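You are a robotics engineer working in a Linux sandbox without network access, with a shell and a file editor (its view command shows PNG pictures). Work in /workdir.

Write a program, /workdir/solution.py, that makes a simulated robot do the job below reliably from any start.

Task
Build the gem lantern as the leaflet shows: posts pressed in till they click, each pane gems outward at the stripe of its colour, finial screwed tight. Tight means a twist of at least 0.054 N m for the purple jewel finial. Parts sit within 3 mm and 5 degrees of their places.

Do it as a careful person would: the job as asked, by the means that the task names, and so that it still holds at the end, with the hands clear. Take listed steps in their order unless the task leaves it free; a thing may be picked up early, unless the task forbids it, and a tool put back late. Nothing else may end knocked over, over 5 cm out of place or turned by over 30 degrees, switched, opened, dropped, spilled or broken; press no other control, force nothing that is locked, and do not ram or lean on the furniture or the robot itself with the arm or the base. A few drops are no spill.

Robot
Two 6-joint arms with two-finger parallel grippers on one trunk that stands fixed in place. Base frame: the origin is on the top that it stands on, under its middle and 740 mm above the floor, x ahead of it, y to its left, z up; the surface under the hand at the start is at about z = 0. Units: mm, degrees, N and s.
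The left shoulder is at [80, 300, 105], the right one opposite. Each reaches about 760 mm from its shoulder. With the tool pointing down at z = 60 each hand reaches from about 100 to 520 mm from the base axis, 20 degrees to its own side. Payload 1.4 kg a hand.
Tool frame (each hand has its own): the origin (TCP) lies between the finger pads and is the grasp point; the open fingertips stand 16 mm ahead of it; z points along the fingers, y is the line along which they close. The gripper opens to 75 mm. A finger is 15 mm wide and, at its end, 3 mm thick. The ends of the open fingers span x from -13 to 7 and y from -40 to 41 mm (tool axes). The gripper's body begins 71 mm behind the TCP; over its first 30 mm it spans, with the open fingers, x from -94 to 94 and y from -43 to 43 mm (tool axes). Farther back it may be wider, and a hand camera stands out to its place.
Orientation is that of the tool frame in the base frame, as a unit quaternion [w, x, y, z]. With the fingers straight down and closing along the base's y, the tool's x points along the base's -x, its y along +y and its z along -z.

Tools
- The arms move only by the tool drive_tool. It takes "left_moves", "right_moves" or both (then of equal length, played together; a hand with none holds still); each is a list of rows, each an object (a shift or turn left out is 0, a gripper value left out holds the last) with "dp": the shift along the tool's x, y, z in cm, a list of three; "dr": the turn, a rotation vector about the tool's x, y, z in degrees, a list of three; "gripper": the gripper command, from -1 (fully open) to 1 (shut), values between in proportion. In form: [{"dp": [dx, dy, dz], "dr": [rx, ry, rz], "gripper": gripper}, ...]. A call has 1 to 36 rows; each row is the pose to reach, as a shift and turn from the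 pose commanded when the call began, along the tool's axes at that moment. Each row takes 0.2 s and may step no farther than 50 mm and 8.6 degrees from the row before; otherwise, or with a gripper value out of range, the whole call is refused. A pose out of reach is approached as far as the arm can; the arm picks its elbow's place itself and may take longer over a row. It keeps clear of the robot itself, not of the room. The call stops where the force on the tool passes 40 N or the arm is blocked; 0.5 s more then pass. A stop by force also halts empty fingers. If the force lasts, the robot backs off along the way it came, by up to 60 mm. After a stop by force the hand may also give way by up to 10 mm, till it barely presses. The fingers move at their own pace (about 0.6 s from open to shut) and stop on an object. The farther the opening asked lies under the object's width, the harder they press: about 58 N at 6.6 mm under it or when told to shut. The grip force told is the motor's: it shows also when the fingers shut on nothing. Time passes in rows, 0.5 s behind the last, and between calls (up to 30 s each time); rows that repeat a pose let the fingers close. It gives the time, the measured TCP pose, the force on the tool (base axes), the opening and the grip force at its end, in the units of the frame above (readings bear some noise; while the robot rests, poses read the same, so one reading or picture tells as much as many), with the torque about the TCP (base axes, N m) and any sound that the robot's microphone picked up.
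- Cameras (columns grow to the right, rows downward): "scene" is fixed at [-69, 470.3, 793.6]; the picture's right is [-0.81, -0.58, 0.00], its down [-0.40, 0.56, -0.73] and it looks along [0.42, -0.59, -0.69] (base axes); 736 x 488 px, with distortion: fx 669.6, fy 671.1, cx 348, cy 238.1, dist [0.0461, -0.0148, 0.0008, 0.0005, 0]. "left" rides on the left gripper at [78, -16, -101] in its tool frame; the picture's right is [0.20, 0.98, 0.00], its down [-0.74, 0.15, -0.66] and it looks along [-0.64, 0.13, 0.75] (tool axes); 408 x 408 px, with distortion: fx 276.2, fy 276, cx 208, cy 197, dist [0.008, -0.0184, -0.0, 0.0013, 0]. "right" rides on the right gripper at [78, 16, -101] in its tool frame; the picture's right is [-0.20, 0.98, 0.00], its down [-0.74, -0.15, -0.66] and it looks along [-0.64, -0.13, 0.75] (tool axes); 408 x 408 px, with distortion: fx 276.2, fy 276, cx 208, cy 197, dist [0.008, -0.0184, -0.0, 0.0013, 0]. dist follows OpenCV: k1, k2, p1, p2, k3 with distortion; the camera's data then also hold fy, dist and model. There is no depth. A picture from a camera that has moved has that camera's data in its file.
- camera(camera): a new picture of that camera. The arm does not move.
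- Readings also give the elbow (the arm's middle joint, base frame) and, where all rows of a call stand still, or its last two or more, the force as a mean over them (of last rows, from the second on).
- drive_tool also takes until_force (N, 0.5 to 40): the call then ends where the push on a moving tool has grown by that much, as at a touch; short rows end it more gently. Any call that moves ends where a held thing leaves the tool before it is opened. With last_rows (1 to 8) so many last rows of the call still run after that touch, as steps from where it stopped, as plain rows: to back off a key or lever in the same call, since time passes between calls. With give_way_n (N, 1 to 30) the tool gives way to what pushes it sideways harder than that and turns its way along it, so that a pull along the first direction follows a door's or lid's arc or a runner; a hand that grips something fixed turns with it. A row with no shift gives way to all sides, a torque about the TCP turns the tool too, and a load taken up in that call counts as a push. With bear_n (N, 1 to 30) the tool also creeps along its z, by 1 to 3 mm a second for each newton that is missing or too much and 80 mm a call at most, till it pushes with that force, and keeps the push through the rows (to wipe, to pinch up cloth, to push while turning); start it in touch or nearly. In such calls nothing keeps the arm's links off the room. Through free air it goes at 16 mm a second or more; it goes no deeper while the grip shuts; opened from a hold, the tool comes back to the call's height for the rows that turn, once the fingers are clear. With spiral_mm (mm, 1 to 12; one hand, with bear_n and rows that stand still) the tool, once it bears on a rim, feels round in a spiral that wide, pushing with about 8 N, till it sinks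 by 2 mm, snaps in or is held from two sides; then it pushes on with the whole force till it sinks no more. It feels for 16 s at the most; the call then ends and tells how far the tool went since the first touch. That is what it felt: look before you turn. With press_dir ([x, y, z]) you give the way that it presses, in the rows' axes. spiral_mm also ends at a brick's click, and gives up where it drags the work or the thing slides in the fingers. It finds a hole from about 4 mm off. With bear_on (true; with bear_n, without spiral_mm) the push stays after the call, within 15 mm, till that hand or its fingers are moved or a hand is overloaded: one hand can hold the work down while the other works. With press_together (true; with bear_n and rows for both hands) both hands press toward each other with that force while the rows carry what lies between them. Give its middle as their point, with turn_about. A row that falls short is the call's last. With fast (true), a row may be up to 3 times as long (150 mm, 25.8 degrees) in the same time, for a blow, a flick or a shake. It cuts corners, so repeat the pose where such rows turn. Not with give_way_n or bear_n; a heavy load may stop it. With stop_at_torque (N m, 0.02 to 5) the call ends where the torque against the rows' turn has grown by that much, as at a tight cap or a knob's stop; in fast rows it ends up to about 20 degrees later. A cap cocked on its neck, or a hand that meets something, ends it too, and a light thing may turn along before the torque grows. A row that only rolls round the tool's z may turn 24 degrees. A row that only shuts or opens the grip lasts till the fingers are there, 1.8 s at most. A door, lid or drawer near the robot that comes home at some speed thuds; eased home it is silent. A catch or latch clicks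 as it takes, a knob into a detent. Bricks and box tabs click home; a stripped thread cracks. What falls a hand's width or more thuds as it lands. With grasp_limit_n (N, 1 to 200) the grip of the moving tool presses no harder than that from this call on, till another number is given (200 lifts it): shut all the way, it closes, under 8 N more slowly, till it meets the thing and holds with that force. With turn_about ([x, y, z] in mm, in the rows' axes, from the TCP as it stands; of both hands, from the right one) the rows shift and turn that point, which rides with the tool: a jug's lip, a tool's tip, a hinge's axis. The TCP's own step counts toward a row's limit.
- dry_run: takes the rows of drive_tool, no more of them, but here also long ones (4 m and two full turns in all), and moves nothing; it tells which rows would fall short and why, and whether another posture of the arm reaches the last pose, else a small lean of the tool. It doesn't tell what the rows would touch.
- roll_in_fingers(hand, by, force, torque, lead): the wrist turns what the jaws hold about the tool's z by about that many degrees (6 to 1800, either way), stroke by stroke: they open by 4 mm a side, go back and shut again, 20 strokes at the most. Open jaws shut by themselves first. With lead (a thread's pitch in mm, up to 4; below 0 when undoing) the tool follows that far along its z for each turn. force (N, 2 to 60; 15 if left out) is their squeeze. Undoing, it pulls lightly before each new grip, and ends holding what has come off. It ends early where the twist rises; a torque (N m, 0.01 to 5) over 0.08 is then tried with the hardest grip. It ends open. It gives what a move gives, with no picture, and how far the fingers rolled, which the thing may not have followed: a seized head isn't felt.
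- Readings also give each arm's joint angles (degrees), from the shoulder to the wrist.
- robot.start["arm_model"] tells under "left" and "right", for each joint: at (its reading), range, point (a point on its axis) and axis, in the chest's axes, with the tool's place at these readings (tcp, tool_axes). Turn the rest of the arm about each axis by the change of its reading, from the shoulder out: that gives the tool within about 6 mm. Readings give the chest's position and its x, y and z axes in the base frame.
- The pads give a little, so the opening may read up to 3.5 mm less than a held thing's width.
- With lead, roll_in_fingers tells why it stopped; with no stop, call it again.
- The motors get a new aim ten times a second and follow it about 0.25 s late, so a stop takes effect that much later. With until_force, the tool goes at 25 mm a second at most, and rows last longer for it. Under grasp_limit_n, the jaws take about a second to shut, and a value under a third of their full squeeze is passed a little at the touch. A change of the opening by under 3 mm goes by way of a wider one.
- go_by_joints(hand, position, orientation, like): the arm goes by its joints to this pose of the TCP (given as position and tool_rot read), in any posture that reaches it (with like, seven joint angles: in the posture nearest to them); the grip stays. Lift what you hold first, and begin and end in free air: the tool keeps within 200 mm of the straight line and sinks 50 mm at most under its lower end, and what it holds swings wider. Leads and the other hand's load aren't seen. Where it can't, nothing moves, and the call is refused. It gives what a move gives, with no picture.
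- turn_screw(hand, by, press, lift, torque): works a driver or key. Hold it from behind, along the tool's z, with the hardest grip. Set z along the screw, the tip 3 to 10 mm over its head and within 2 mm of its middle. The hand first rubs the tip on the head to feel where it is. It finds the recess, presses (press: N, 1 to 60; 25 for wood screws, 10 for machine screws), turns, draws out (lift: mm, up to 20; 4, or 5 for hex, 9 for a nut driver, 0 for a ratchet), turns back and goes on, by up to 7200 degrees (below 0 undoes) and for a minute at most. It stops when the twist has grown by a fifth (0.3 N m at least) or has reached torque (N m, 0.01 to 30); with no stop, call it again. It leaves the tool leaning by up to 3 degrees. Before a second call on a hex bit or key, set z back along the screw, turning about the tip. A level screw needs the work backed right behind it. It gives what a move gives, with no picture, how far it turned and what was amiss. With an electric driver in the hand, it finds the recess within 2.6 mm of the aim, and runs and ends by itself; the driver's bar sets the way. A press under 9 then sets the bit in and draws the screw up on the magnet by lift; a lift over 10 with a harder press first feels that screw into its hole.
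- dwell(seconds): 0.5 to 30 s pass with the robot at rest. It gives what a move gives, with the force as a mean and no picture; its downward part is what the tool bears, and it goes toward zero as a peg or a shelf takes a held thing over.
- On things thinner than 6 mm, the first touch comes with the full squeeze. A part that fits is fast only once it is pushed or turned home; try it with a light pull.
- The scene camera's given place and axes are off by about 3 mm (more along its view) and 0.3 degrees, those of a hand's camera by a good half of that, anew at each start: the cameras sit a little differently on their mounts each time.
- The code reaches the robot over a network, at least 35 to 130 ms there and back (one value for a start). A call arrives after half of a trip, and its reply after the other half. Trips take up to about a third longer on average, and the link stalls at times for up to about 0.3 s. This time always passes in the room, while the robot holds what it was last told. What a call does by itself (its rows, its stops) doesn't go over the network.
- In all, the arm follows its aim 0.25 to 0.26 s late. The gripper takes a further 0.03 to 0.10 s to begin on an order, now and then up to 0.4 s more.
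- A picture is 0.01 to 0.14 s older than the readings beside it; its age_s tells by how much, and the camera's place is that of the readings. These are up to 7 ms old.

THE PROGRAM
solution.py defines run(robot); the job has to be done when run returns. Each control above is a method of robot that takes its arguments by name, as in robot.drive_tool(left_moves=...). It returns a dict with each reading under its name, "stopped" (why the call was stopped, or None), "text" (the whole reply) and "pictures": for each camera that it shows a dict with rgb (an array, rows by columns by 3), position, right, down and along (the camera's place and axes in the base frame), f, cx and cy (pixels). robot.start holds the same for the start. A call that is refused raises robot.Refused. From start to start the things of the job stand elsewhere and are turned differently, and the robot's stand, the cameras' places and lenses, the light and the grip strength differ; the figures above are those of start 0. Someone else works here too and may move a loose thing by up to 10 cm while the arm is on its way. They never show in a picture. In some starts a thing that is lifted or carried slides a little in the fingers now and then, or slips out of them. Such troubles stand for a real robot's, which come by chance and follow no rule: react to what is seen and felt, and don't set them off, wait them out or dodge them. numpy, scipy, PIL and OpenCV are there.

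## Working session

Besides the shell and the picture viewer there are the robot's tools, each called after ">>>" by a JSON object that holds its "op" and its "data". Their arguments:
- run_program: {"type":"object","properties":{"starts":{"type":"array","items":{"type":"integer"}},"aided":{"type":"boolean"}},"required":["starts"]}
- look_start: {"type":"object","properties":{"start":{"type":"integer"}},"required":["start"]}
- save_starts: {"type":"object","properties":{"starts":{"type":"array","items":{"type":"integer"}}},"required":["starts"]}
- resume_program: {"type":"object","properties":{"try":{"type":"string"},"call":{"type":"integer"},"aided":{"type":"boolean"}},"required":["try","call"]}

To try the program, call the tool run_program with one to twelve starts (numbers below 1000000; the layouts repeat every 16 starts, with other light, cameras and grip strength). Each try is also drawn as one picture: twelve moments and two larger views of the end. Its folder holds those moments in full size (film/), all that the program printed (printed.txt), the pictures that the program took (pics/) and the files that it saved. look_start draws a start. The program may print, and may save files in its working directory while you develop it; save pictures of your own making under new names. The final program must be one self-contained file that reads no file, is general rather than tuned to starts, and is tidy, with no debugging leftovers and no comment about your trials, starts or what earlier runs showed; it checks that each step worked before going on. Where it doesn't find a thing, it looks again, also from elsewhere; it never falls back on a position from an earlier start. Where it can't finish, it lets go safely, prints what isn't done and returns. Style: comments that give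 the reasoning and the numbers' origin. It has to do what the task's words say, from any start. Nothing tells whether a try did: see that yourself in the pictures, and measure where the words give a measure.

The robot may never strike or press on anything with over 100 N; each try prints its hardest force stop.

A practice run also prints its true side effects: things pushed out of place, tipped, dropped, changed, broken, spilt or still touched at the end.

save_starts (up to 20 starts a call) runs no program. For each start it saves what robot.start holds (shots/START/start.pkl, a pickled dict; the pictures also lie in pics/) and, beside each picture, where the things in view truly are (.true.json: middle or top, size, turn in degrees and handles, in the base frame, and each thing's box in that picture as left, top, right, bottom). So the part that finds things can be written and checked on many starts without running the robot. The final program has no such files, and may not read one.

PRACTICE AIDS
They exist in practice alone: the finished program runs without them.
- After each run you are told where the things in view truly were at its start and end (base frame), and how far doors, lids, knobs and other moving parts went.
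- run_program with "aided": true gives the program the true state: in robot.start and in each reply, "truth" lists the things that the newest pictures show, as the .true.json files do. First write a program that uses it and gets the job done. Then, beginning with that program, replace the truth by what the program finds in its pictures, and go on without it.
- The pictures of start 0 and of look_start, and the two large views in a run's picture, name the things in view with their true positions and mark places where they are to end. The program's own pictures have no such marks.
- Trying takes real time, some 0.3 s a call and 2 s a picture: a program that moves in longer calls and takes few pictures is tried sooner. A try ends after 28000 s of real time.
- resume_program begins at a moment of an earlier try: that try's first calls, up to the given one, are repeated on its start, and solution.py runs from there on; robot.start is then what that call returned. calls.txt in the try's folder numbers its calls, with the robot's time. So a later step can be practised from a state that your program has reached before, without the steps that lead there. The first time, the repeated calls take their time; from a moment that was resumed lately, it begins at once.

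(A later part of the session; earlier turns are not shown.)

```bash
cd /workdir && cat src/70_find.py src/75_scout.py
```

```text
# ---------------------------------------------------------------- finding things

def grid(*axes):
    """All combinations of some lists of values, one flat array for each list."""
    return [values.ravel() for values in np.meshgrid(*axes, indexing="ij")]


def top_view(picture, camera, xs, ys, height):
    """The picture's log colours on a level plane, and where the picture covers that plane."""
    points = np.stack(np.broadcast_arrays(xs[:, None], ys[None, :], float(height)), -1)
    local = carry(inv(camera), points)
    pixels = picture.pixel(local)
    return sample(picture.tone, pixels), picture.holds(pixels) & (local[..., 2] > 30), points


def plinth_in(picture, camera):
    """The plinth's pose in the camera's parent frame, from the pattern of its four stripes."""
    cell = 3.0
    xs, ys = np.arange(-400, 400, cell), np.arange(-800, 500, cell)
    tone, covered, _ = top_view(picture, camera, xs, ys, PLINTH_TOP)
    hue = tone[..., 1:] - cv2.blur(tone[..., 1:], (61, 61)) / 2
    maps = {}
    for colour in STRIPE_YAW:
        own = PAINT_TONE[PAINTS.index(colour), 1:] - [0.04, 0.1]
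        likeness = np.clip(hue @ own / (own @ own) * 2 - 0.5, 0, 1) * (unit(hue) @ unit(own) > 0.85)
        maps[colour] = (likeness * covered).astype(np.float32)
    grid = np.stack(np.meshgrid(*[np.arange(-30, 31) * cell] * 2, indexing="ij"), -1)
    best = (0.0, None)
    for yaw in range(0, 360, 6):
        total = 0
        for colour, side in STRIPE_YAW.items():
            u, v = np.moveaxis(np.abs(grid @ yawed(yaw + side)[:2, :2] - [57, 0]), -1, 0)
            stripe, around = (u < 7) & (v < 30), (u < 16) & (v < 42)
            kernel = stripe / stripe.sum() - (around & ~stripe) / (around & ~stripe).sum()
            total = total + np.maximum(cv2.filter2D(maps[colour], -1, kernel), 0)
        i, j = np.unravel_index(total.argmax(), total.shape)
        if total[i, j] > best[0]:
            best = total[i, j], shift(xs[i], ys[j], PLINTH_TOP) @ yawed(yaw)
    return best[1] if best[0] > 1.3 else None


# For each kind of part: the radius of the patch that it makes from above, and its attitudes at rest.
# A lying finial rests on its girdle, or on girdle and collar.
PATCH = {"candle": 19, "post": 16, "pane": 38, "roof": 58, "finial": 11}
ATTITUDES = {"candle": [(0, [0]), (90, range(0, 360, 24))],
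             "post": [(0, range(0, 90, 30)), (90, range(0, 360, 15))],
             "pane": [(90, range(0, 180, 15)), (-90, range(0, 180, 15))],
             "roof": [(0, range(0, 90, 15))],
             "finial": [(0, [0, 22]), (72, range(0, 360, 30)), (90, range(0, 360, 30))]}


def ring_mean(values, weights, inner, outer):
    """The weighted mean between two radii round each cell, and the mean weight there."""
    span = np.arange(-int(outer), int(outer) + 1)
    radius = np.hypot(*np.meshgrid(span, span))
    ring = ((radius >= inner) & (radius <= outer)).astype(np.float32)
    total, weight = (cv2.filter2D(image.astype(np.float32), -1, ring / ring.sum(),
                                  borderType=cv2.BORDER_CONSTANT) for image in (values * weights, weights))
    return total / np.maximum(weight, 0.01), weight


def patches_in(view, part, nearest):
    """Places where bare table or board should be, but something of a part's colour and size is.

    The search begins at x = nearest. The clearest patches come first.
    """
    picture, camera, scene = view
    cell = 3.0
    radius = PATCH[part.kind] / cell
    tone, covered, points = top_view(picture, camera, np.arange(nearest, 330, cell),
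                                     np.arange(WALL_Y, BOARD_Y[1] + 35, cell), 25)
    expected = np.full(covered.shape, -1)
    expected[covered] = cast(scene, at(camera), points[covered] - at(camera))[1][:, 3]
    bare, odd, tint = np.zeros(covered.shape, bool), np.zeros_like(tone), np.zeros(3)
    for paint in map(PAINTS.index, ("room", "wood")):
        area = ndimage.binary_erosion(expected == paint)
        if area.sum() > 4 * np.pi * radius**2 + 500:
            usual = np.median(tone[area], 0)
            odd[area], tint = tone[area] - usual, usual - PAINT_TONE[paint]
        else:
            odd[area] = tone[area] - tint - PAINT_TONE[paint]
        bare |= area
    # Shadows and grain are wider than the part, so a wide median takes them out.
    coarse = cv2.medianBlur(np.clip(odd * 100 + 128, 0, 255).astype(np.uint8), 2 * int(3 * radius) + 1)
    unusual = np.clip(norm((odd - (coarse - 128.0) / 100) / [0.09, 0.04, 0.045]) - 1, 0, 1)
    alike = 0
    for paint in {solid.paint for solid in part.shape.solids if solid.radius > 14}:
        leeway = 0.07 + 0.3 * norm(PAINT_TONE[paint, 1:])
        distance = norm((tone - tint - PAINT_TONE[paint]) / [0.45, leeway, leeway])
        alike = np.maximum(alike, np.clip(2.3 - distance, 0, 1))
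    inside, seen = ring_mean(unusual * alike, bare, 0, radius)
    around, free = ring_mean(unusual * alike, bare, 1.6 * radius, 2.8 * radius)
    strength = (inside - 1.5 * around) * np.sqrt(np.maximum(seen, 0)) * (0.7 + 0.3 * free)
    patches = []
    while strength.max() > 0.22 and len(patches) < 6:
        patches.append(points[np.unravel_index(strength.argmax(), strength.shape)])
        strength[norm(points - patches[-1]) < 40 + PATCH[part.kind]] = 0
    return patches


def over_board(points):
    """How far points lie inside the board's outline; negative outside."""
    x, y = points[..., 0], points[..., 1]
    return np.min([x - BOARD_X[0], BOARD_X[1] - x, y - BOARD_Y[0], BOARD_Y[1] - y], 0)


def resting(shape, pose):
    """The pose, raised or lowered until the shape touches the table or the board."""
    points = carry(pose, np.vstack([shape.point, shape.corners]))
    return shift(0, 0, (BOARD_TOP * (over_board(points) > 0) - points[:, 2]).max()) @ pose


def guesses_at(part, eye, patch):
    """Poses in which a part may rest so that its middle is seen in line with a patch."""
    shape, guesses = part.shape, []
    inward = [over_board(patch + step) - over_board(patch) for step in np.eye(3)]
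    on_edge = abs(over_board(patch)) < PATCH[part.kind] + 15
    floors = (0, BOARD_TOP) if on_edge else (BOARD_TOP * (over_board(patch) > 0),)
    for tilt, yaws in ATTITUDES[part.kind]:
        stances = [(np.eye(4), floor) for floor in floors]
        if on_edge and tilt == 0:
            # Half on the board and half on the table, it leans away from the board.
            lean = np.degrees(BOARD_TOP / (1.4 * PATCH[part.kind]))
            stances.append((turn(np.cross(inward, UP) * lean), 0))
        for (lean, floor), yaw in itertools.product(stances, yaws):
            pose = lean @ yawed(yaw) @ about(1, tilt) @ shift(-shape.bulk)
            height = floor - carry(pose, shape.corners)[:, 2].min()
            guesses.append(shift(eye + (patch - eye) * (eye[2] - height) / (eye - patch)[2]) @ pose)
    return guesses


Fit = collections.namedtuple("Fit", "merit share pose")


def fit(view, shape, pose, sigma):
    """Fits a shape to one view, from a guess that is off by about sigma (mm and degrees)."""
    spread, total = np.diag(np.square(sigma)).astype(float), np.zeros(6)
    for step in range(3):
        edges = Edges(view.picture, view.camera, [(shape, pose), *view.scene], 0)
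        if edges.count < 8:
            return Fit(0, 0, pose)
        move = edges.best_move(-total, spread, wide=step == 0)
        total += move
        pose = shift(move[:3]) @ pivot(edges.centre, turn(move[3:])) @ pose
    # An edge that is found scores up to 2.6; about 1 comes about by chance.
    merit = edges.score(move, 0.9) - edges.vote.sum() - 0.5 * np.sum((total / np.maximum(sigma, 0.01))**2)
    return Fit(merit, edges.share(move), pose)


def ranked(fits):
    return sorted(fits, key=lambda one: -one.merit)


def fits_at(view, part, patch):
    """How well each attitude of a part explains a patch, the best first."""
    sigma = [3 + PATCH[part.kind] / 4] * 2 + [1, 3, 3, 8]
    return ranked(fit(view, part.shape, guess, sigma) for guess in guesses_at(part, at(view.camera), patch))


def face_hue(view, pose):
    """The colour of a pane's gems, as a direction, weighted by how much of them shows."""
    ys, zs = grid(np.linspace(-24, 24, 9), np.linspace(28, 90, 9))
    points = carry(pose, np.c_[np.full(len(ys), 3.0), ys, zs])
    pixels = view.picture.pixel(carry(inv(view.camera), points))
    shows = (cast(view.scene, at(view.camera), points - at(view.camera))[0] > 1) & view.picture.holds(pixels)
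    hues = sample(view.picture.tone, pixels[None])[0, :, 1:] - PAINT_TONE[PAINTS.index("white"), 1:]
    return shows @ hues / len(shows)


class Scout:
    """Looks: gets its bearings, finds the parts and measures them from close by."""

    def __init__(self, world, arms):
        self.world, self.arms = world, arms

    def viewpoint(self, hand, points, distance, swing, ignore=None):
        """The cost and the joint angles of a hand's best view of some points.

        The tool points at the first from about this distance, `swing` degrees round from the
        arm's side.
        """
        world = self.world
        toward = points[0] - at(world.links(hand)[0])
        yaws, pitches, extra = grid(np.arange(-90, 91, 15), np.arange(-30, 61, 10), (0, 40, 90, 150))
        poses = hold(points[0], np.degrees(np.arctan2(toward[1], toward[0])) + yaws, pitches)
        at(poses)[:] -= (distance + extra)[:, None] * poses[:, :3, 2]
        joints = world.joints_for(hand, poses)
        cost = np.abs(yaws - swing) / 30 + np.abs(pitches) / 25 + extra / 30
        # Parts that are not found yet stand up to 75 mm high.
        usable = np.flatnonzero((joint_room(joints) > 4) & (at(poses)[:, 2] > 100))
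        if len(usable):
            gaps = Obstacles(world, hand, other_parked=True).hand_gap(joints[usable], FULL_OPEN)
            usable = usable[gaps > min(distance / 4, 39)]
        if not len(usable):
            return np.inf, None
        others = [(part.shape, world.pose(part)) for part in world.known() if part is not ignore]
        for point in points:
            cost[usable] += 3 * (cast(others, point, at(poses[usable] @ world.mount[hand]) - point)[0] < 1)
        best = usable[cost[usable].argmin()]
        return cost[best], joints[best]

    def look_at(self, points, distance, swing=0, ignore=None, hands=HANDS):
        """A picture by the hand that gets the best view, or None if neither gets one."""
        options = {hand: self.viewpoint(hand, points, distance, swing, ignore) for hand in hands}
        hand = min(hands, key=lambda hand: options[hand][0] + norm(points[0] - at(self.world.tool(hand))) / 400)
        if options[hand][1] is None:
            return None
        self.arms[OTHER[hand]].park()
        self.arms[hand].travel(options[hand][1], FULL_OPEN)
        return self.world.look(hand)

    def close_ups(self, part, pose):
        """Pictures from two or three sides of a place where a part may be."""
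        points = [carry(pose, part.shape.middle), carry(pose, [0, 0, 3])]
        for swing in (-45, 45, 0):
            picture = self.look_at(points, 90, swing, part)
            if picture:
                yield picture

    def sweep(self):
        """Pictures of the whole table, with the raised arms swung to ever other sides."""
        for heading in (ASIDE, 35, -75):
            for arm in self.arms.values():
                arm.park(heading)
            yield self.world.snap("scene")

    def survey(self, near):
        """Pictures by the hands of one stretch of the table after another."""
        xs, ys = grid((-170, 0, 170), range(-450, 401, 170))
        for point in sorted(np.c_[xs, ys, np.full(len(xs), 25.0)], key=lambda point: norm(point - near)):
            picture = self.look_at([point], 200)
            if picture:
                yield picture

    def get_bearings(self):
        """Finds the board by its plinth and learns the errors of both arms there."""
        world = self.world
        for hand, arm in self.arms.items():
            start = world.joints[hand]
            arm.follow(joint_path([start, raised(start, 20), TUCKED])[0], FULL_OPEN)
        home = shift(0, 0, PLINTH_TOP)
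        for picture in self.sweep():
            rough = plinth_in(picture, world.camera(picture))
            if rough is None:
                continue
            world.stand = home @ inv(rough) @ world.stand
            world.put(world.plinth, home, [12, 12, 0, 0, 0, 3])
            if (world.measure(picture, world.plinth) or 0) >= 0.55:
                break
        else:
            raise Stuck("the plinth is nowhere to be seen")
        world.stand = home @ inv(world.pose(world.plinth)) @ world.stand
        world.put(world.plinth, home, [0.3, 0.3, 0, 0, 0, 0.1])
        world.plinth.built = True
        # Posts and panes are expected in the board's rack and holders; each is looked at before it
        # is taken.
        for post, y in zip(world.posts, RACK_Y):
            world.put(post, shift(RACK_X, y, RACK_TOP), [0.7, 0.7, 0.1, 0.3, 0.3, 1.5])
        self.fill_holders(STRIPE_YAW)
        world.measure(picture, world.plinth)
        world.measure(picture)
        views = [world.view(picture)]
        self.find_leaflet()
        for hand in HANDS:
            panes = np.array([HOLDER_X, SIDE[hand] * 250, 60])
            for point, distance, swing in ((at(home), 220, 0), (at(home), 150, 50), (at(home), 130, -50),
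                                           (panes, 170, 0)):
                picture = self.look_at([point], distance, swing, world.plinth, [hand])
                views += [world.view(picture)] if picture else []
        hues = unit([sum(face_hue(view, pose) for view in views) for pose in HOLDERS])
        self.fill_holders(max(itertools.permutations(STRIPE_YAW), key=lambda colours: np.sum(
            hues * unit([PAINT_TONE[PAINTS.index(colour + " gems"), 1:] for colour in colours]))))

    def fill_holders(self, colours):
        for colour, pose in zip(colours, HOLDERS):
            self.world.put(self.world.panes[colour], pose, [1, 1, 0.1, 0.1, 1.5, 0.7])

    def find_leaflet(self):
        """The leaflet stands somewhere behind the board, within reach of the wrists."""
        best = Fit(0, 0, shift(BOARD_X[1] + 20, 0, 0))
        for picture in self.sweep():
            view = self.world.view(picture)
            best = ranked([best, *(fit(view, LEAFLET, shift(x, y, 0), [15, 20, 0, 0, 0, 5])
                                   for x, y in zip(*grid((200, 255), range(-150, 151, 50))))])[0]
            if best.share > 0.65:
                break
        self.world.put(self.world.leaflet, best.pose, np.zeros(6))

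    def check_loose_parts(self, needed):
        """Makes sure where the parts are that lie about: somebody may have moved one."""
        world = self.world
        loose = [part for part in (world.roof, world.candle, world.finial) if not part.built and not part.base]
        picture = world.look("scene")
        for part in loose:
            if part in world.known():
                share = world.track(picture, part)
                if share is not None and share < 0.4:
                    part.hint = spot_of(world, part)
                    world.forget(part)
        if world.plinth_gone:
            self.find_plinth()
        for part in dict.fromkeys([*loose, needed]):
            if part not in world.known():
                self.find(part)

    def find_plinth(self):
        """Searches round the plinth's last place; whatever stands on it has gone along."""
        world = self.world
        last = world.pose(world.plinth)
        for picture in self.sweep():
            shares = {}
            before = world.state.copy(), world.spread.copy()
            for x, y, yaw in zip(*grid(range(-100, 101, 25), range(-100, 101, 25), (0, -25, 25))):
                if np.hypot(x, y) < 115:
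                    world.put(world.plinth, shift(x, y, 0) @ last @ yawed(yaw), [10, 10, 2, 2, 2, 10])
                    shares[x, y, yaw] = (world.measure(picture, world.plinth) or 0, world.pose(world.plinth))
                    world.state, world.spread = before[0].copy(), before[1].copy()
            share, pose = max(shares.values(), key=lambda one: one[0])
            world.put(world.plinth, pose if share > 0.7 else last, [2, 2, 1, 1, 1, 2])
            if share > 0.7:
                world.plinth_gone = False
                self.look_at([at(pose) + 50 * UP], 150, 0, world.plinth)
                return
        raise Stuck("the plinth is nowhere to be seen")

    def sightings_in(self, picture, part):
        """Fits that may be a part, the best first."""
        view = self.world.view(picture)
        fits = [fits_at(view, part, patch)[0] for patch in patches_in(view, part, self.world.stand[0, 3])]
        return ranked(one for one in fits if one.merit > 7 and one.share > 0.62)

    def sightings(self, part, near):
        """Clear sightings in the scene's pictures, then doubtful ones, then those of the hands."""
        doubtful = []
        for picture in self.sweep():
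            fits = self.sightings_in(picture, part)
            doubtful += fits
            yield from (one for one in fits if one.merit > 14)
        yield from ranked(doubtful)
        for picture in self.survey(near):
            yield from self.sightings_in(picture, part)

    def find(self, part):
        """Searches for a part, at its hint first."""
        near = np.zeros(3)
        if part.hint:
            pose = self.world.pose(part.hint.base) @ part.hint.pose
            if self.confirm(part, pose, part.hint.base):
                return
            near = at(pose)
        tried = []
        for sighting in self.sightings(part, near):
            place = carry(sighting.pose, part.shape.bulk)
            if all(norm(place - old) > 25 for old in tried):
                tried.append(place)
                if self.examine(part, sighting.pose):
                    return
        raise Stuck(f"the {part.name} is nowhere to be seen")

    def confirm(self, part, pose, base):
        """Tells whether a part is at about a pose after all, and believes so if it is."""
        world = self.world
        world.put(part, pose, [2, 2, 2, 2, 2, 5], base)
        shares = []
        for picture in self.close_ups(part, pose):
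            shares += filter(None, [world.track(picture, part)])
            if len(shares) == 2 or min(shares, default=1) < 0.45:
                break
        if shares and np.mean(shares) > 0.66:
            return True
        world.forget(part)
        return False

    def examine(self, part, rough):
        """Works out from close by whether a part is there and how it lies; believes so if it is."""
        world = self.world
        fits, seen = [], 0
        for picture in self.close_ups(part, rough):
            view = world.view(picture)
            if seen:
                again = [fit(view, part.shape, old.pose, [2, 2, 1, 3, 3, 5]) for old in fits[:12]]
                fits = ranked(new._replace(merit=new.merit + old.merit) for old, new in zip(fits, again))
            else:
                place = carry(rough, part.shape.bulk)
                patches = [patch for patch in patches_in(view, part, world.stand[0, 3])
                           if 8 < norm((patch - place)[:2]) < 40]
                fits = ranked(one for patch in [place, *patches[:1]] for one in fits_at(view, part, patch))
            seen = seen + 1 if fits[0].share > 0.62 else 0
            if seen == 2:
                world.put(part, fits[0].pose, [2, 2, 1.5, 2, 2, 4])
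                world.measure(picture, part)
                return True
        return False
```

```bash
cd /workdir && cat src/50_room.py src/60_arm.py src/80_plan.py
```

```text
# ---------------------------------------------------------------- keeping clear

FULL_OPEN = 75.0
TUCKED = np.array([0.0, -40, 95, 70, 90, 0])  # hand high and drawn back
ASIDE = -30.0  # heading of an arm that is out of the way
PAD = 8.0  # the pads bear this far ahead of the TCP, halfway to the fingertips


def hold(point, yaw, pitch):
    """Tool poses with the pads at a point: yawed, and leaning forward from straight down."""
    return shift(point) @ yawed(yaw) @ about(1, 180.0 - np.asarray(pitch)) @ shift(0, 0, -PAD)


def parked(world, hand, heading=ASIDE):
    """Joint angles of the tucked arm, swung as far toward a heading as the side wall allows."""
    for angle in np.linspace(heading, 0, 7):
        joints = np.r_[angle, TUCKED[1:]]
        if min(at(frame)[1] for frame in world.links(hand, joints)) > WALL_Y + 115:
            break
    return joints


def hand_balls(hand, width):
    """The gripper, wrist and camera as rows of x, y, z and radius in the tool's frame."""
    corners = finger_corners(1)[1::4]
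    balls = []
    for z in (16, 10, 3, -5, -14, -23, -32, -42, -52, -62, -71):
        back, thick = (np.interp(-z, -corners[:, 2], corners[:, k]) for k in (0, 1))
        xs = np.linspace(back, 7, int((7 - back) / 9) + 2)
        outline = [(x, thick) for x in xs] + [(x, y) for x in (back, 7) for y in (0, thick / 2)]
        balls += [(x, side * (width / 2 + y), z, 0) for x, y in outline for side in (-1, 1)]
    # The body's rear edge gets 6 mm extra: it swings that far when a held part sits 3 degrees askew.
    balls += [(x, y, -80, 14 + 6 * (x < -80)) for x in np.linspace(-84, -3, 5) for y in (-32, -11, 11, 32)]
    balls += [(-44, 0, z, r) for z, r in ((-110, 40), (-140, 34), (-170, 40))]
    balls += [(x, -SIDE[hand] * (x + 44) / 8, -112, 8) for x in range(-10, 75, 12)]
    balls += [(86, -SIDE[hand] * 18, -111, 21)]
    return np.array(balls, float)


def outline_balls(shape):
    """A held part as points along its edges."""
    points = np.vstack([shape.corners, shape.point[::4]])
    points = np.unique(points.round(), axis=0)
    points = points[np.unique((points / 5).round(), axis=0, return_index=True)[1]]
    return np.c_[points, np.zeros(len(points))]


POST_BOX = block((-9, 9), (-9, 9), (0, POST_HEIGHT), "black")
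ARM_BASE = lathe(8, [(48, -105), (48, 40)], "robot")
# Household things stand beyond the board's left end; the arms stay above them.
ROOM = [block((-170, 380), (430, 680), (0, 110), "room"),
        block((-900, 900), (WALL_Y - 500, WALL_Y), (0, 1500), "room"),
        block((WALL_X, WALL_X + 500), (-900, 1500), (0, 1500), "room")]
ELBOW_BALLS = np.array([[0, 0, 0, 50.0], [-55, 0, 14, 45]])
WRIST_BALLS = np.array([[0, 0, 0, 45.0], [-35, 0, WRIST_LINK, 42],
                        *([-72, y, WRIST_LINK + z, 16] for y in (-20, 20) for z in (-20, 20))])


class Obstacles:
    """What one hand must not touch, as the world is believed to be now."""

    def __init__(self, world, hand, ignore=(), other_parked=False):
        self.world, self.hand = world, hand
        solids = [(solid, np.eye(4)) for solid in BOARD.solids + ROOM]
        solids += [(solid, world.stand) for solid in STAND.solids]
        solids += [(ARM_BASE, world.links(side)[0]) for side in HANDS]
        for part in world.known():
            if part not in ignore and part.hand != hand:
                own = {"post": [POST_BOX], "plinth": PLINTH.solids[:1]}.get(part.kind, part.shape.solids)
                solids += [(solid, world.pose(part)) for solid in own]
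        frames = world.links(OTHER[hand], parked(world, OTHER[hand]) if other_parked else None)
        for shape, pose in [*zip(LINK_MASKS[1:], frames[1:]), (WRIST_MASK, frames[-1]),
                            (PALM_MASK, frames[-1]), (PALM_MASK, frames[-1] @ shift(0, 0, 65))]:
            solids += [(solid, pose) for solid in shape.solids]
        self.solids = []
        for solid, pose in solids:
            corners = carry(pose, solid.corners)
            self.solids.append((solid.planes @ inv(pose), corners.min(0), corners.max(0)))

    def gap(self, poses, balls, enough=40.0):
        """For each pose, the least distance from these balls to anything (up to `enough`)."""
        points, radii = carry(poses, balls[:, :3]), balls[:, 3]
        gaps = np.minimum((points[..., 2] - radii).min(1), enough)
        low, high = (points - radii[:, None]).min(1), (points + radii[:, None]).max(1)
        for planes, box_low, box_high in self.solids:
            near = np.maximum(box_low - high, low - box_high).max(1) < gaps
            if near.any():
                distance = (points[near] @ planes[:, :3].T + planes[:, 3]).max(2) - radii
                gaps[near] = np.minimum(gaps[near], distance.min(1))
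        return gaps

    def hand_gap(self, joints, width):
        """For each row of joint angles, the hand's least distance to things or to its own arm.

        The latter counts threefold, since it is known much better.
        """
        frames = self.world.links(self.hand, joints)
        balls = hand_balls(self.hand, width)
        gaps = np.min([self.gap(frames[-1], balls), self.gap(frames[3], WRIST_BALLS),
                       self.gap(frames[2], ELBOW_BALLS)], 0)
        balls = balls[balls[:, 2] > -120]
        for frame, length, girth in ((frames[1], UPPER_ARM, 38), (frames[2], FOREARM - 60, 40)):
            local = carry(inv(frame) @ frames[-1], balls[:, :3])
            local[..., 2] -= np.clip(local[..., 2], 0, length)
            gaps = np.minimum(gaps, 3 * ((norm(local) - balls[:, 3]).min(1) - girth))
        return gaps


# ---------------------------------------------------------------- moving an arm

class Stuck(Exception):
    """A step could not be done."""


class Lost(Exception):
    """A part is not where it was believed to be."""

    def __init__(self, part):
        super().__init__(f"lost the {part.name}")
        self.part = part


# N m per degree, from pressing a fingertip on the plinth: a stiff shoulder and a soft wrist.
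JOINT_STIFFNESS = np.radians([400, 400, 400, 10, 10, 10])
MM_PER_DEGREE = np.array([7, 7, 6, 4, 3, 2.5])  # roughly how far each joint moves the hand


def eased(count):
    """Fractions of the way for `count` rows that start and end slowly."""
    return (1 - np.cos(np.linspace(0, np.pi, count + 1)[1:])) / 2


def joint_path(corners):
    """Joint angles through some corners, about 9 mm of the hand's way apart, and that way."""
    corners = np.array(corners)
    run = np.r_[0, np.cumsum(norm(np.diff(corners, axis=0) * MM_PER_DEGREE) + 1e-6)]
    along = np.linspace(0, run[-1], int(run[-1] / 9) + 3)
    return np.stack([np.interp(along, run, column) for column in corners.T], 1), along


def raised(joints, by):
    """A posture with the hand higher up, by about 5 mm for each unit."""
    return np.clip(joints - by * np.array([0, 0.8, 0.1, 0.3, 0, 0]), *(JOINT_RANGE + [3, -3]).T)


class Arm:
    """Moves one hand to true poses, by way of the errors that the world has learned."""

    def __init__(self, world, hand):
        self.world, self.hand = world, hand
        self.aim = world.told[hand]  # the commanded pose, from which rows count
        self.heard = ""

    def pose(self):
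        return self.world.tool(self.hand)

    def width(self):
        return self.world.width[self.hand]

    def load(self):
        return next((part for part in self.world.parts if part.hand == self.hand), None)

    def force(self):
        reply = self.world.reply
        force = reply.get(self.hand + "_mean force", reply[self.hand + "_contact_force"])
        return self.world.stand[:3, :3] @ force

    def drive(self, aims, width=None, touching=False, **options):
        """Sends commanded poses as rows; returns why it was stopped, if it was.

        In free air the command is taken to be where the hand came to rest, so that the next move
        also makes up for what friction held back. While touching, the two differ on purpose.
        """
        stopped = None
        for first in range(0, len(aims), 36):
            steps = inv(self.aim) @ np.array(aims[first:first + 36])
            rows = [{"dp": (at(step) / 10).tolist(), "dr": rotvec(step).tolist()} for step in steps]
            if width is not None:
                rows[0]["gripper"] = float(np.clip(1 - 2 * width / FULL_OPEN, -1, 1))
            try:
                reply = self.world.robot.drive_tool(**{self.hand + "_moves": rows}, **options)
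            except self.world.robot.Refused as refusal:
                raise Stuck(f"a move was refused: {refusal}") from None
            self.world.hear(reply)
            self.heard += str(reply.get("heard", ""))
            stopped = reply["stopped"]
            self.aim = self.aim @ steps[-1]
            if stopped:
                break
        self.world.moved(self.hand, touching)
        if stopped or not touching:
            self.relax()
        if self.load() and self.width() < GRIPS[self.load().kind].width * 0.6:
            raise Lost(self.load())
        if stopped and not touching:
            raise Stuck(f"the {self.hand} hand was stopped on its way")
        return stopped

    def relax(self):
        self.aim = self.world.told[self.hand]

    def grip(self, width, squeeze=None, touching=False, rows=3):
        options = {} if squeeze is None else {"grasp_limit_n": squeeze}
        self.drive([self.aim] * rows, width, touching, **options)

    def set_down(self):
        """Lowers the held part straight down until it touches something."""
        part = self.load()
        height = carry(self.world.pose(part), part.shape.corners)[:, 2].min()
        self.drive(self.rows_to(shift(-height * UP) @ self.aim, 5), touching=True, until_force=8)

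    def aim_for(self, pose, force=(0, 0, 0), point=None):
        """The command that puts the tool at a true pose while it exerts a force at a point."""
        joints = self.world.joints_for(self.hand, pose)
        if joint_room(joints) < -1:
            raise Stuck(f"the {self.hand} hand can't reach {at(pose).round()}")
        frames = self.world.links(self.hand, joints)
        point = at(pose) if point is None else point
        mirror = -SIDE[self.hand]
        axes = ((2, mirror), (1, 1), (1, 1), (1, 1), (0, mirror), (2, mirror))
        effort = [sign * frame[:3, axis] @ np.cross(point - at(frame), force) / 1000
                  for frame, (axis, sign) in zip(frames, axes)]
        return forward(self.hand, joints + effort / JOINT_STIFFNESS)

    def reachable(self, pose):
        """The pose, tipped outward about the fingertips as far as it takes to get that high."""
        tip = carry(pose, [0, 0, 2 * PAD])
        axis = unit(np.cross(tip - at(self.world.links(self.hand)[0]), UP))
        for angle in range(0, 40, 2):
            tipped = pivot(tip, turn(axis * angle)) @ pose
            if joint_room(self.world.joints_for(self.hand, tipped)) > 0.5:
                return tipped
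        return pose

    def rows_to(self, goal, step, start=None):
        """Commands along a straight line, about `step` mm a row at the most."""
        start = self.aim if start is None else start
        way, spin = at(goal) - at(start), rotvec(goal @ inv(start))
        count = int(max(norm(way) / step, norm(spin) / 7.5) * np.pi / 2) + 1
        return [shift(way * t) @ pivot(at(start), turn(spin * t)) @ start for t in eased(count)]

    def line(self, pose, step=18.0, width=None, touching=False, **options):
        """Moves straight to a pose and rests there for two rows, for a steady picture and force."""
        rows = self.rows_to(self.aim_for(pose), step)
        return self.drive(rows + rows[-1:] * 2, width, touching, **options)

    def settle(self, pose, point=(0, 0, 0), within=0.35):
        """Repeats a move in free air until friction leaves a point of the tool close enough."""
        for _ in range(4):
            self.line(pose)
            if norm(carry(self.pose(), point) - carry(pose, point)) < within:
                break

    def route(self, goal, width):
        """The first of some ever higher ways through joint space that keeps clear."""
        start = self.world.joints[self.hand]
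        obstacles = Obstacles(self.world, self.hand)
        part = self.load()

        def gaps(path):
            gap = obstacles.hand_gap(path, width)
            if part:
                poses = self.world.links(self.hand, path)[-1] @ inv(self.world.grasp(part))
                gap = np.minimum(gap, obstacles.gap(poses, outline_balls(part.shape)))
            return gap

        ends = gaps(np.array([start, goal]))
        options = [[]]
        for by in (5, 10, 16, 24, 34):
            options += [[raised((start + goal) / 2, by)], [raised(start, by), raised(goal, by)]]
        options += [[raised(start, by), np.r_[start[0], TUCKED[1:]], np.r_[goal[0], TUCKED[1:]],
                     raised(goal, by)] for by in (0, 12)]
        best = None
        for vias in options:
            path, along = joint_path([start, *vias, goal])
            # 20 mm all along, except that the way has to begin and end as near to things as it does.
            wanted = np.minimum(20, np.minimum(ends[0] - 2 + along / 12,
                                               ends[1] - 2 + along[::-1] / 12))
            gap = gaps(path)
            spare = (gap - wanted).min()
            if best is None or spare > best[0]:
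                best = spare, path, gap.min()
            if spare >= 0:
                break
        if ends[1] < 0 or best[2] < min(3, ends.min() - 2):
            raise Stuck(f"the {self.hand} hand finds no clear way")
        return best[1]

    def travel(self, goal, width=None):
        """Goes through free air to a true pose or to joint angles."""
        if np.ndim(goal) == 2:
            goal = inverse(self.hand, self.aim_for(goal))
        return self.follow(self.route(goal, max(self.width(), width or 0)), width)

    def follow(self, path, width=None):
        """Plays a way through joint space as rows that speed up and slow down gently."""
        poses = forward(self.hand, path)
        steps = inv(poses[:-1]) @ poses[1:]
        rows = np.r_[0, np.cumsum(np.max([norm(at(steps)) / 32, norm(rotvec(steps)) / 7,
                                          np.abs(np.diff(path, axis=0)).max(1) / 10], 0) + 1e-6)]
        speeds = np.r_[0.3, 0.65, np.ones(max(int(rows[-1]) - 1, 0)), 0.7, 0.4, 0.15]
        marks = np.cumsum(speeds) / speeds.sum() * rows[-1]
        aims = list(forward(self.hand, np.stack([np.interp(marks, rows, c) for c in path.T], 1)))
        return self.drive(aims + aims[-1:] * 2, width)

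    def park(self, heading=ASIDE):
        joints = parked(self.world, self.hand, heading)
        if np.abs(self.world.joints[self.hand] - joints).max() > 3:
            self.travel(joints)


# ---------------------------------------------------------------- choosing hands and grasps

class Grip:
    """How a kind of part is held.

    `points` are places for the pads (forward, up; the best first), `yaws` suit its faces, `opening` is what the
    fingers come and go with, and `squeeze` is in N. Where the kit keeps the part upright in a
    rack or holder, it stands `sunk` that deep.
    """

    def __init__(self, points, yaws, pitch, width, opening, squeeze, sunk=0):
        self.yaws, self.width, self.opening = np.array(yaws), width, opening
        self.squeeze, self.sunk = squeeze, sunk
        pitches = np.arange(-pitch, pitch + 1, 5)
        variants = np.vstack([hold([ahead, 0, up], 0, pitches) for ahead, up in points])
        self.grasps = yawed(self.yaws)[:, None] @ variants


ROUND, SQUARE = range(0, 360, 15), range(0, 360, 90)
JEWEL = 20.0  # height of the finial's widest part
GRIPS = {"candle": Grip([(0, 23)], ROUND, 120, 38, 54, 30),
         "post": Grip([(0, 85), (-5, 85), (5, 85)], SQUARE, 120, 18, 34, 200, TENON),
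         "pane": Grip(itertools.product((0, -12, 12, -23), (64, 54, 44, 74, 84)), (-90, 90), 60, 3.5, 16,
                      200, HOLDER_TOP - BOARD_TOP),
         "roof": Grip([(0, 46)], SQUARE, 60, 28, 46, 200),
         "finial": Grip([(0, JEWEL), (-3, JEWEL), (3, JEWEL)], ROUND, 120, 25, 42, 20)}
# A place for a part: its pose relative to a base part, how far it goes down into something there,
# and by how many degrees the hand must be able to turn it clockwise.
Spot = collections.namedtuple("Spot", "base pose depth twist", defaults=(0, 0))
Move = collections.namedtuple("Move", "cost hand grasp spot")
REGRASP = 3.0  # the cost of setting a part down and taking it anew


def spot_of(world, part):
    """The spot at which a part rests now."""
    pose = world.pose(part)
    depth = POST_HEIGHT if part.kind == "pane" and part.base else GRIPS[part.kind].sunk
    return Spot(part.base, inv(world.pose(part.base)) @ pose, depth if tilt_of(pose) < 30 else 0)


def lift_from(spot):
    """How far a part has to rise to be free; over the posts the arm has little height to spare."""
    return float(np.clip(spot.depth + 12, 28, POST_HEIGHT + 8))


def lifted(pose, height, lean=0.0):
    """A part's pose some way above its rest.

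    An upright hand can't reach as high as a pane has to go. The 5 mm funnels let the pane lean as
    it enters; below them it may use only half of the grooves' 1.4 mm of play, or it would jam.
    """
    limit = np.degrees(np.arctan2(0.7, POST_HEIGHT - 5 - height)) * np.clip(height / 60, 0, 1)
    return shift(UP * height) @ pose @ about(1, np.clip(lean, -limit, limit))


def best_lean(world, hand, pose, lift, grasps):
    """For each grasp, the lean that serves best on the way up, and the joints' room with it."""
    leans = np.array([0, -3, 3, -6, 6, -9, 9] if lift > 60 else [0])
    heights = (0, 76, 82, 88, lift) if lift > 60 else (0, lift)
    room = np.array([np.min([joint_room(world.joints_for(hand, lifted(pose, height, lean) @ grasps))
                             for height in heights], 0) for lean in leans])
    best = (np.minimum(room, 5).T - np.abs(leans) / 10).argmax(-1)
    return leans[best], np.choose(best, room)


def grasp_costs(world, part, spot):
    """How awkward each hand, yaw and variant is for a part at a spot; infinite where impossible."""
    grip = GRIPS[part.kind]
    pose, lift = world.pose(spot.base) @ spot.pose, lift_from(spot)
    grasps = grip.grasps.reshape(-1, 4, 4)
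    tools = pose @ grasps
    pads = carry(grasps, [[0, 0, PAD]])[:, 0]
    # The pads close about level, the tool points downward, and the part stays clear of the palm.
    sound = ((np.abs(tools[:, 2, 1]) < 0.4) & (tools[:, 2, 2] < -0.3)
             & (carry(inv(grasps), part.shape.corners)[..., 2].min(1) > -56))
    costs = np.full((len(HANDS), len(tools)), np.inf)
    for cost, hand in zip(costs, HANDS):
        lean, room = best_lean(world, hand, pose, lift, grasps)
        usable = np.flatnonzero(sound & (room > 1))
        if len(usable):
            obstacles = Obstacles(world, hand, [part], other_parked=True)
            joints = [world.joints_for(hand, shift(UP * z) @ tools[usable]) for z in (0, min(lift, 35))]
            gap = np.min([obstacles.hand_gap(rows, grip.opening) for rows in joints], 0)
            awkward = (((180 - tilt_of(tools[usable])) / 45)**2 + 3 * np.abs(tools[usable, 2, 1])
                       + (lean[usable] / 10)**2 + np.maximum(60 - joints[0][:, 2], 0) / 60
                       + 2 / room[usable] + 2 / np.maximum(gap, 1) + norm(pads[usable] - pads[0]) / 100)
            cost[usable] = np.where(gap > 1.5, awkward, np.inf)
        for move in part.failed:
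            if move.hand == hand:
                cost += 0.5 + 1.5 * (norm(rotvec(inv(move.grasp) @ grasps)) < 12)
    costs = costs.reshape(len(HANDS), len(grip.yaws), -1)
    steps = int(spot.twist * len(grip.yaws) / 360)
    return np.max([np.roll(costs, step, axis=1) for step in range(steps + 1)], 0)


def best_move(part, here, there, spot):
    """The best one grasp for both ends of a move, given the costs at each of them."""
    grip = GRIPS[part.kind]
    total = here[:, :, None] + there[:, None]
    if part.kind == "pane":  # all other parts look the same from each of their yaws
        total[:, ~np.eye(len(grip.yaws), dtype=bool)] = np.inf
    hand, first, second, variant = np.unravel_index(total.argmin(), total.shape)
    return Move(total.min(), HANDS[hand], grip.grasps[first, variant],
                spot._replace(pose=spot.pose @ yawed(grip.yaws[second] - grip.yaws[first])))


def slot(world, colour):
    """A pane's place between two posts, gems outward."""
    return Spot(world.plinth, yawed(STRIPE_YAW[colour]) @ shift(SOCKET, 0, 0), POST_HEIGHT)


def stops_for(world, part):
    """Spots where a part can be set down, to be taken anew by another hand or grasp."""
    others = [other for other in world.known() if other is not part]
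    if part.kind == "pane":
        spots = [slot(world, colour) for colour in STRIPE_YAW if all(post.built for post in world.posts)]
        spots += [Spot(None, shift(at(holder)), GRIPS["pane"].sunk) for holder in HOLDERS]
        return [spot._replace(pose=spot.pose @ yawed(facing)) for spot in spots for facing in (0, 180)
                if all(norm(at(world.pose(other)) - at(world.pose(spot.base) @ spot.pose)) > 20
                       for other in others)]
    things = [(STAND, world.stand)] + [(other.shape, world.pose(other)) for other in others]
    taken = np.vstack([BOARD.point[BOARD.solid > 0]] + [carry(pose, shape.point) for shape, pose in things])
    places = np.stack(grid(np.arange(-200, 130, 20), np.arange(-360, 361, 20), [0]), 1)
    size = 90 if part.kind in ("roof", "post") else 35
    room = np.array([norm((taken - place)[:, :2]).min() for place in places]) - size
    room[(np.abs(over_board(places)) < size) | (norm(places - at(world.pose(world.plinth))) < 100)] = -999
    attitudes = [] if part.kind == "post" else [np.eye(4)]
    lying = shift(-at(world.pose(part))) @ world.pose(part) @ shift(-part.shape.bulk)
    if tilt_of(lying) > 45:
        attitudes += [yawed(yaw) @ lying for yaw in range(0, 360, 60)]
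    spots = []
    for y in (0, -200, 200):  # about 330 mm ahead of the robot, a hand can take most attitudes
        best = (np.minimum(room, 60) - norm(places - carry(world.stand, [330, y, 0])) / 5).argmax()
        spots += [Spot(None, resting(part.shape, shift(places[best]) @ attitude))
                  for attitude in attitudes if room[best] > 8]
    return spots


def plan(world, part, goal):
    """The cheapest chain of moves that takes a part to a goal; empty if there is none."""
    spots = [goal, spot_of(world, part), *stops_for(world, part)]

    @functools.cache
    def costs_at(k):
        return grasp_costs(world, part, spots[k])

    order = itertools.count()
    queue = [(0.0, next(order), 1, [])]
    done = set()
    while queue:
        total, _, here, moves = heapq.heappop(queue)
        if here == 0:
            return moves
        if here in done:
            continue
        done.add(here)
        for k in sorted(set(range(len(spots))) - done):
            move = best_move(part, costs_at(here), costs_at(k), spots[k])
            if np.isfinite(move.cost):
                heapq.heappush(queue, (total + move.cost + REGRASP * (k > 0), next(order), k, moves + [move]))
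            if k == 0 and move.cost < REGRASP + 1:
                break
    return []
```

```bash
cd /workdir && cat src/85_handle.py
```

```text
# ---------------------------------------------------------------- picking and placing

# Where to try next when a part meets a rim: once more where it is seen to belong, then round about.
RETRIES = [(0, 0), (0, 0), (1, 2), (-1, -2), (2, -1), (-2, 1), (0, 0), (-1.5, -3), (1.5, 3), (3, 0), (-3, 0)]


def is_seated(world, part, goal):
    """Whether a part is measured within the task's 3 mm and 5 degrees, less a margin for error."""
    error = inv(goal) @ world.pose(part)
    if part.kind == "pane":  # its top shows best, and with that in both grooves, all of it is
        corners = np.array([[0, side * PANE_EDGE, PANE_HEIGHT] for side in (-1, 1)])
        return np.abs(carry(error, corners) - corners)[:, ::2].max() < 2.7
    angle = tilt_of(error) if part.kind in ("candle", "finial") else norm(rotvec(error))
    return norm(carry(error, part.shape.middle) - part.shape.middle) < 2.7 and angle < 4


class Transfer:
    """One hand takes one part to one spot."""

    def __init__(self, world, arm, part, move):
        self.world, self.arm, self.part = world, arm, part
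        self.grasp, self.spot, self.grip = move.grasp, move.spot, GRIPS[part.kind]
        self.origin = spot_of(world, part)
        self.lean = 0.0
        self.slack = 0.0  # the strain that joint friction alone makes on the way down

    def run(self):
        try:
            self.pick()
            try:
                self.lift()
                self.seat()
            except Stuck:
                self.put_back()
                raise
            self.release()
        except Lost:
            self.back_off()
            raise

    def goal(self):
        return self.world.pose(self.spot.base) @ self.spot.pose

    def above(self, tool, pose):
        """The tool raised until its fingertips clear the part, if that stands at a pose."""
        depth = carry(pose, self.part.shape.corners)[:, 2].max() - carry(tool, [0, 0, 2 * PAD])[2]
        return self.arm.reachable(shift(UP * max(depth + 12, 0)) @ tool)

    def sight(self):
        """The resting part's pose in a new picture; it is lost if its edges don't show."""
        share = self.world.track(self.world.look(self.arm.hand), self.part)
        if share is not None and share < 0.5:
            raise Lost(self.part)
        return self.world.pose(self.part)

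    def pick(self):
        world, arm, part = self.world, self.arm, self.part
        arm.travel(self.above(world.pose(part) @ self.grasp, world.pose(part)), self.grip.opening)
        rest = self.sight()
        arm.line(self.above(rest @ self.grasp, rest))
        for limit in (12, 22):  # a first stop may be joint friction
            stopped = arm.line(rest @ self.grasp, 10, touching=True, until_force=limit)
            rest = self.sight()
            if not stopped:
                break
        else:
            raise Lost(part)
        arm.settle(rest @ self.grasp, within=1.0)
        self.origin = spot_of(world, part)
        arm.grip(0, self.grip.squeeze, touching=True, rows=6)
        if not -3 < arm.width() - self.grip.width < 4:
            raise Lost(part)
        # Flat pads set the part's place between them; along them it stays where it was seen.
        error = inv(arm.pose()) @ rest @ self.grasp
        error = shift(at(error) * [1, 0, 1]) @ turn(rotvec(error) * [0, 1, 0])
        world.attach(part, arm.hand, self.grasp @ inv(error), [0.6, 0.3, 0.6, 0.5, 0.8, 0.7])

    def lift(self):
        world = self.world
        rest, lift = world.pose(self.origin.base) @ self.origin.pose, lift_from(self.origin)
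        lean = best_lean(world, self.arm.hand, rest, lift, world.grasp(self.part))[0]
        self.bring([lifted(rest, lift * t, lean) for t in eased(int(lift / 6) + 4)])

    def bring(self, poses, touching=False, push=0, **options):
        """Leads the held part through poses, one to a row, pushing it down with some newtons."""
        grasp = self.world.grasp(self.part)
        aims = [self.arm.aim_for(pose @ grasp, -push * UP, at(pose)) for pose in poses]
        return self.arm.drive(self.arm.rows_to(aims[0], 6) + aims[1:] + aims[-1:] * 2,
                              touching=touching, **options)

    def hover(self, pose):
        """Carries the part to a pose and looks how it sits in the fingers now."""
        world, arm = self.world, self.arm
        arm.travel(arm.reachable(pose @ world.grasp(self.part)))
        world.loosen(self.part, [0.7, 0.1, 1.0, 0.1, 1.0, 0.1])
        self.watch()
        world.measure(world.look("scene"), self.part)

    def watch(self):
        self.world.track(self.world.look(self.arm.hand), self.part)
        if self.spot.base and self.world.plinth_gone:
            raise Stuck("the plinth is not where it was")

    def over_spot(self):
        return norm((at(self.world.pose(self.part)) - at(self.goal()))[:2]) < 20

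    def height(self):
        """How far the part is above its goal."""
        return at(self.world.pose(self.part))[2] - at(self.goal())[2]

    def tool_at(self, height, aside=(0, 0)):
        return shift(aside, 0) @ lifted(self.goal(), height, self.lean) @ self.world.grasp(self.part)

    def align(self, height, aside=(0, 0)):
        self.arm.settle(self.tool_at(height, aside), at(inv(self.world.grasp(self.part))), 0.7)

    def strain(self, height):
        """By how many mm the part is held back from a height, with 3 N counted as another mm."""
        return self.height() - height + self.arm.force()[2] / 3

    def lower(self, height, aside=(0, 0)):
        """Lowers the part gently; tells whether it got there without meeting anything."""
        self.arm.line(self.tool_at(height, aside), 3, touching=True)
        return self.strain(height) - self.slack < 3.2

    def approach(self, aside=(0, 0)):
        """Brings the part to just over the rim of its spot, with a last look on the way."""
        self.arm.line(self.tool_at(self.spot.depth + 7, aside), 6)
        self.watch()
        self.align(self.spot.depth + 3, aside)
        self.slack = max(self.arm.force()[2] / 3, 0)

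    def enter(self, feel=False):
        """Gets the part past the rim of its spot, by short pecks or else by feeling round."""
        depth = self.spot.depth
        for aside in RETRIES:
            self.approach(aside)
            if self.lower(depth - 3.5, aside) and self.lower(depth - 7, aside):
                return
            if feel:
                self.align(depth + 3, aside)
                self.arm.drive([self.arm.aim] * 3, touching=True, bear_n=4, spiral_mm=4,
                               press_dir=(-self.arm.pose()[2, :3]).tolist())
                self.arm.relax()
                if self.height() < depth - 5:
                    return
        raise Stuck(f"the {self.part.name} doesn't go in")

    def land(self):
        """Lowers the part until it bears on something."""
        for height in (2, 0, -2, -4):
            if not self.lower(height):
                break

    def seat(self):
        if self.part.kind == "post" and self.spot.base:
            self.seat_post()
        elif self.part.kind == "pane" and self.spot.depth:
            self.seat_pane()
        elif self.spot.twist:
            self.seat_finial()
        else:
            self.hover(lifted(self.goal(), self.spot.depth + 16))
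            if self.spot.depth:
                self.enter()
            else:
                self.approach()
            self.land()

    def seat_post(self):
        self.hover(lifted(self.goal(), TENON + 14))
        self.arm.heard = ""
        self.enter(feel=True)
        self.lower(0.5)
        for force in (8, 14, 22, 30):  # the catch takes between 4 and 8 N
            if "snap" not in self.arm.heard:
                pose = lifted(self.goal(), min(self.height(), 2))
                self.bring([pose], True, force)
                self.bring([pose], True)
        if "snap" not in self.arm.heard:
            raise Stuck(f"{self.part.name} doesn't click")
        self.part.fast = True

    def seat_pane(self):
        world, arm = self.world, self.arm
        lift = lift_from(self.spot)
        self.lean = best_lean(world, arm.hand, self.goal(), lift, world.grasp(self.part))[0]
        self.hover(lifted(self.goal(), lift + 3, self.lean))
        for aside in RETRIES:
            if self.thread_pane(aside) and self.slide_pane():
                self.land()
                return
            self.rise()
            self.watch()
        raise Stuck(f"the {self.part.name} doesn't go in")

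    def thread_pane(self, aside):
        """Gets the pane's lower corners into two grooves, one after the other.

        The pane has only half a mm to spare in width. Tipped by 6 degrees, its lower corner is
        dipped into its groove and pushed home; that groove then guides the other corner in.
        A holder has no funnels, so there the other corner is also swung to and fro over its groove.
        """
        world, arm, depth = self.world, self.arm, self.spot.depth
        grasp = world.grasp(self.part)
        inward, sway = (2.5, 0) if self.spot.base else (4, 3)

        def cornered(side, height, tip, outward, swing):
            return (lifted(self.goal(), depth + height, self.lean)
                    @ shift(aside[0], 0.6 * aside[1] + side * outward, 0)
                    @ pivot([0, side * PANE_EDGE, 0], yawed(swing) @ about(0, -side * tip)))

        def through(*keys):
            steps = np.vstack([np.linspace(*pair, 5)[1:] for pair in itertools.pairwise(keys)])
            poses = [cornered(side, *step) for step in steps]
            self.bring(poses, True)
            return self.strain(at(poses[-1])[2] - at(self.goal())[2]) - self.slack

        over, dipped, home = (4, 6, -inward, 0), (-4.5, 6, -inward, 0), (-4.5, 6, 4, 0)
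        side = max((-1, 1), key=lambda side: joint_room(
            world.joints_for(arm.hand, cornered(side, *over) @ grasp)))
        arm.settle(cornered(side, *over) @ grasp, at(inv(grasp)), 0.8)
        self.slack = max(arm.force()[2] / 3, 0)
        if through(over, dipped) > 3.2:
            return False
        swings = [(-5, 1.5 - k, 4, sway * (-1)**k) for k in range(4)] if sway else [(-5, 0, 4, 0)]
        return through(dipped, home, *swings, (-10, 0, 2, 0)) < 5 and self.lower(depth - 16)

    def slide_pane(self):
        """Slides the pane down, if it is seen to stand in both grooves; tells whether it got there."""
        self.watch()
        edges = [[0, side * PANE_EDGE, 0] for side in (-1, 1)]
        if np.abs(carry(inv(self.goal()) @ self.world.pose(self.part), edges)[:, 0]).max() > 5:
            return False
        for limit in (10, 20):  # a first stop may be joint friction
            top = self.height()
            if not self.bring([lifted(self.goal(), top + (4 - top) * t, self.lean) for t in eased(16)],
                              True, until_force=limit):
                break
        return self.height() < 12

    def seat_finial(self):
        """Sets the finial on the stud and turns it, wobbling a little, until the thread takes."""
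        for yaw in (-self.spot.twist, 0):
            self.hover(lifted(self.goal() @ yawed(yaw), STUD + 14))
        for wobble in (1.5, 3, 3, 4.5):
            self.approach()
            self.lower(STUD - 1)
            pose = lifted(self.goal(), self.height() - 1)
            self.bring([shift(carry(yawed(720 * t), [wobble * np.sin(np.pi * t), 0, 0])) @ pose
                        @ yawed(-self.spot.twist * t) for t in np.linspace(0, 1, 18)], True, 2.5)
            if self.on_stud():
                self.part.fast = True
                return
            self.bring([lifted(self.world.pose(self.part), 8)], True)
        raise Stuck("the finial doesn't take the thread")

    def on_stud(self):
        """Whether the stud holds the finial back when the hand is led 5 mm to either side."""
        pose, side = self.world.pose(self.part), self.arm.pose()[:3, 1]
        places = []
        for way in (5, -5):
            self.bring([shift(way * side) @ pose], True)
            self.watch()
            places.append((at(self.world.pose(self.part)) - at(self.goal())) @ side)
        self.bring([pose], True)
        return places[0] - places[1] < 3.5 and abs(np.mean(places)) < 2

    def rise(self):
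        """Draws the held part straight out of its spot."""
        low, lift = self.height(), lift_from(self.spot)
        if low < lift and self.over_spot():
            self.bring([lifted(self.goal(), low + (lift - low) * t, self.lean)
                        for t in eased(int((lift - low) / 6) + 4)])

    def put_back(self):
        """Returns the part to where it was taken from, or else sets it down where it is."""
        try:
            self.rise()
            self.spot, self.lean = self.origin, 0.0
            if self.over_spot() and self.height() < max(self.spot.depth - 5, 5):
                self.land()
            else:
                self.seat()
        except Stuck:
            self.arm.set_down()
            raise Lost(self.part) from None
        self.release()

    def release(self):
        """Lets go, withdraws, and looks where the part has come to rest."""
        world, arm, part = self.world, self.arm, self.part
        rest = lifted(self.goal(), THREAD) if self.spot.twist else self.goal()
        arm.grip(self.grip.opening, touching=True)
        arm.relax()
        world.put(part, rest, [1, 1, 1.5, 1, 1, 1.5], self.spot.base)
        world.loosen(world.plinth, [0.3, 0.3, 0, 0, 0, 0.2])
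        arm.line(self.above(arm.pose(), rest), 10)
        self.sight()

    def back_off(self):
        """Withdraws the empty hand. A lost part is likeliest at the nearer end of its way."""
        world, arm, part = self.world, self.arm, self.part
        part.hint = min(self.origin, self.spot, key=lambda spot: norm(
            (at(world.pose(spot.base) @ spot.pose) - at(arm.pose()))[:2]))
        world.forget(part)
        arm.grip(self.grip.opening, touching=True)
        arm.relax()
        arm.line(self.above(arm.pose(), world.pose(part.hint.base) @ part.hint.pose), 10)
```

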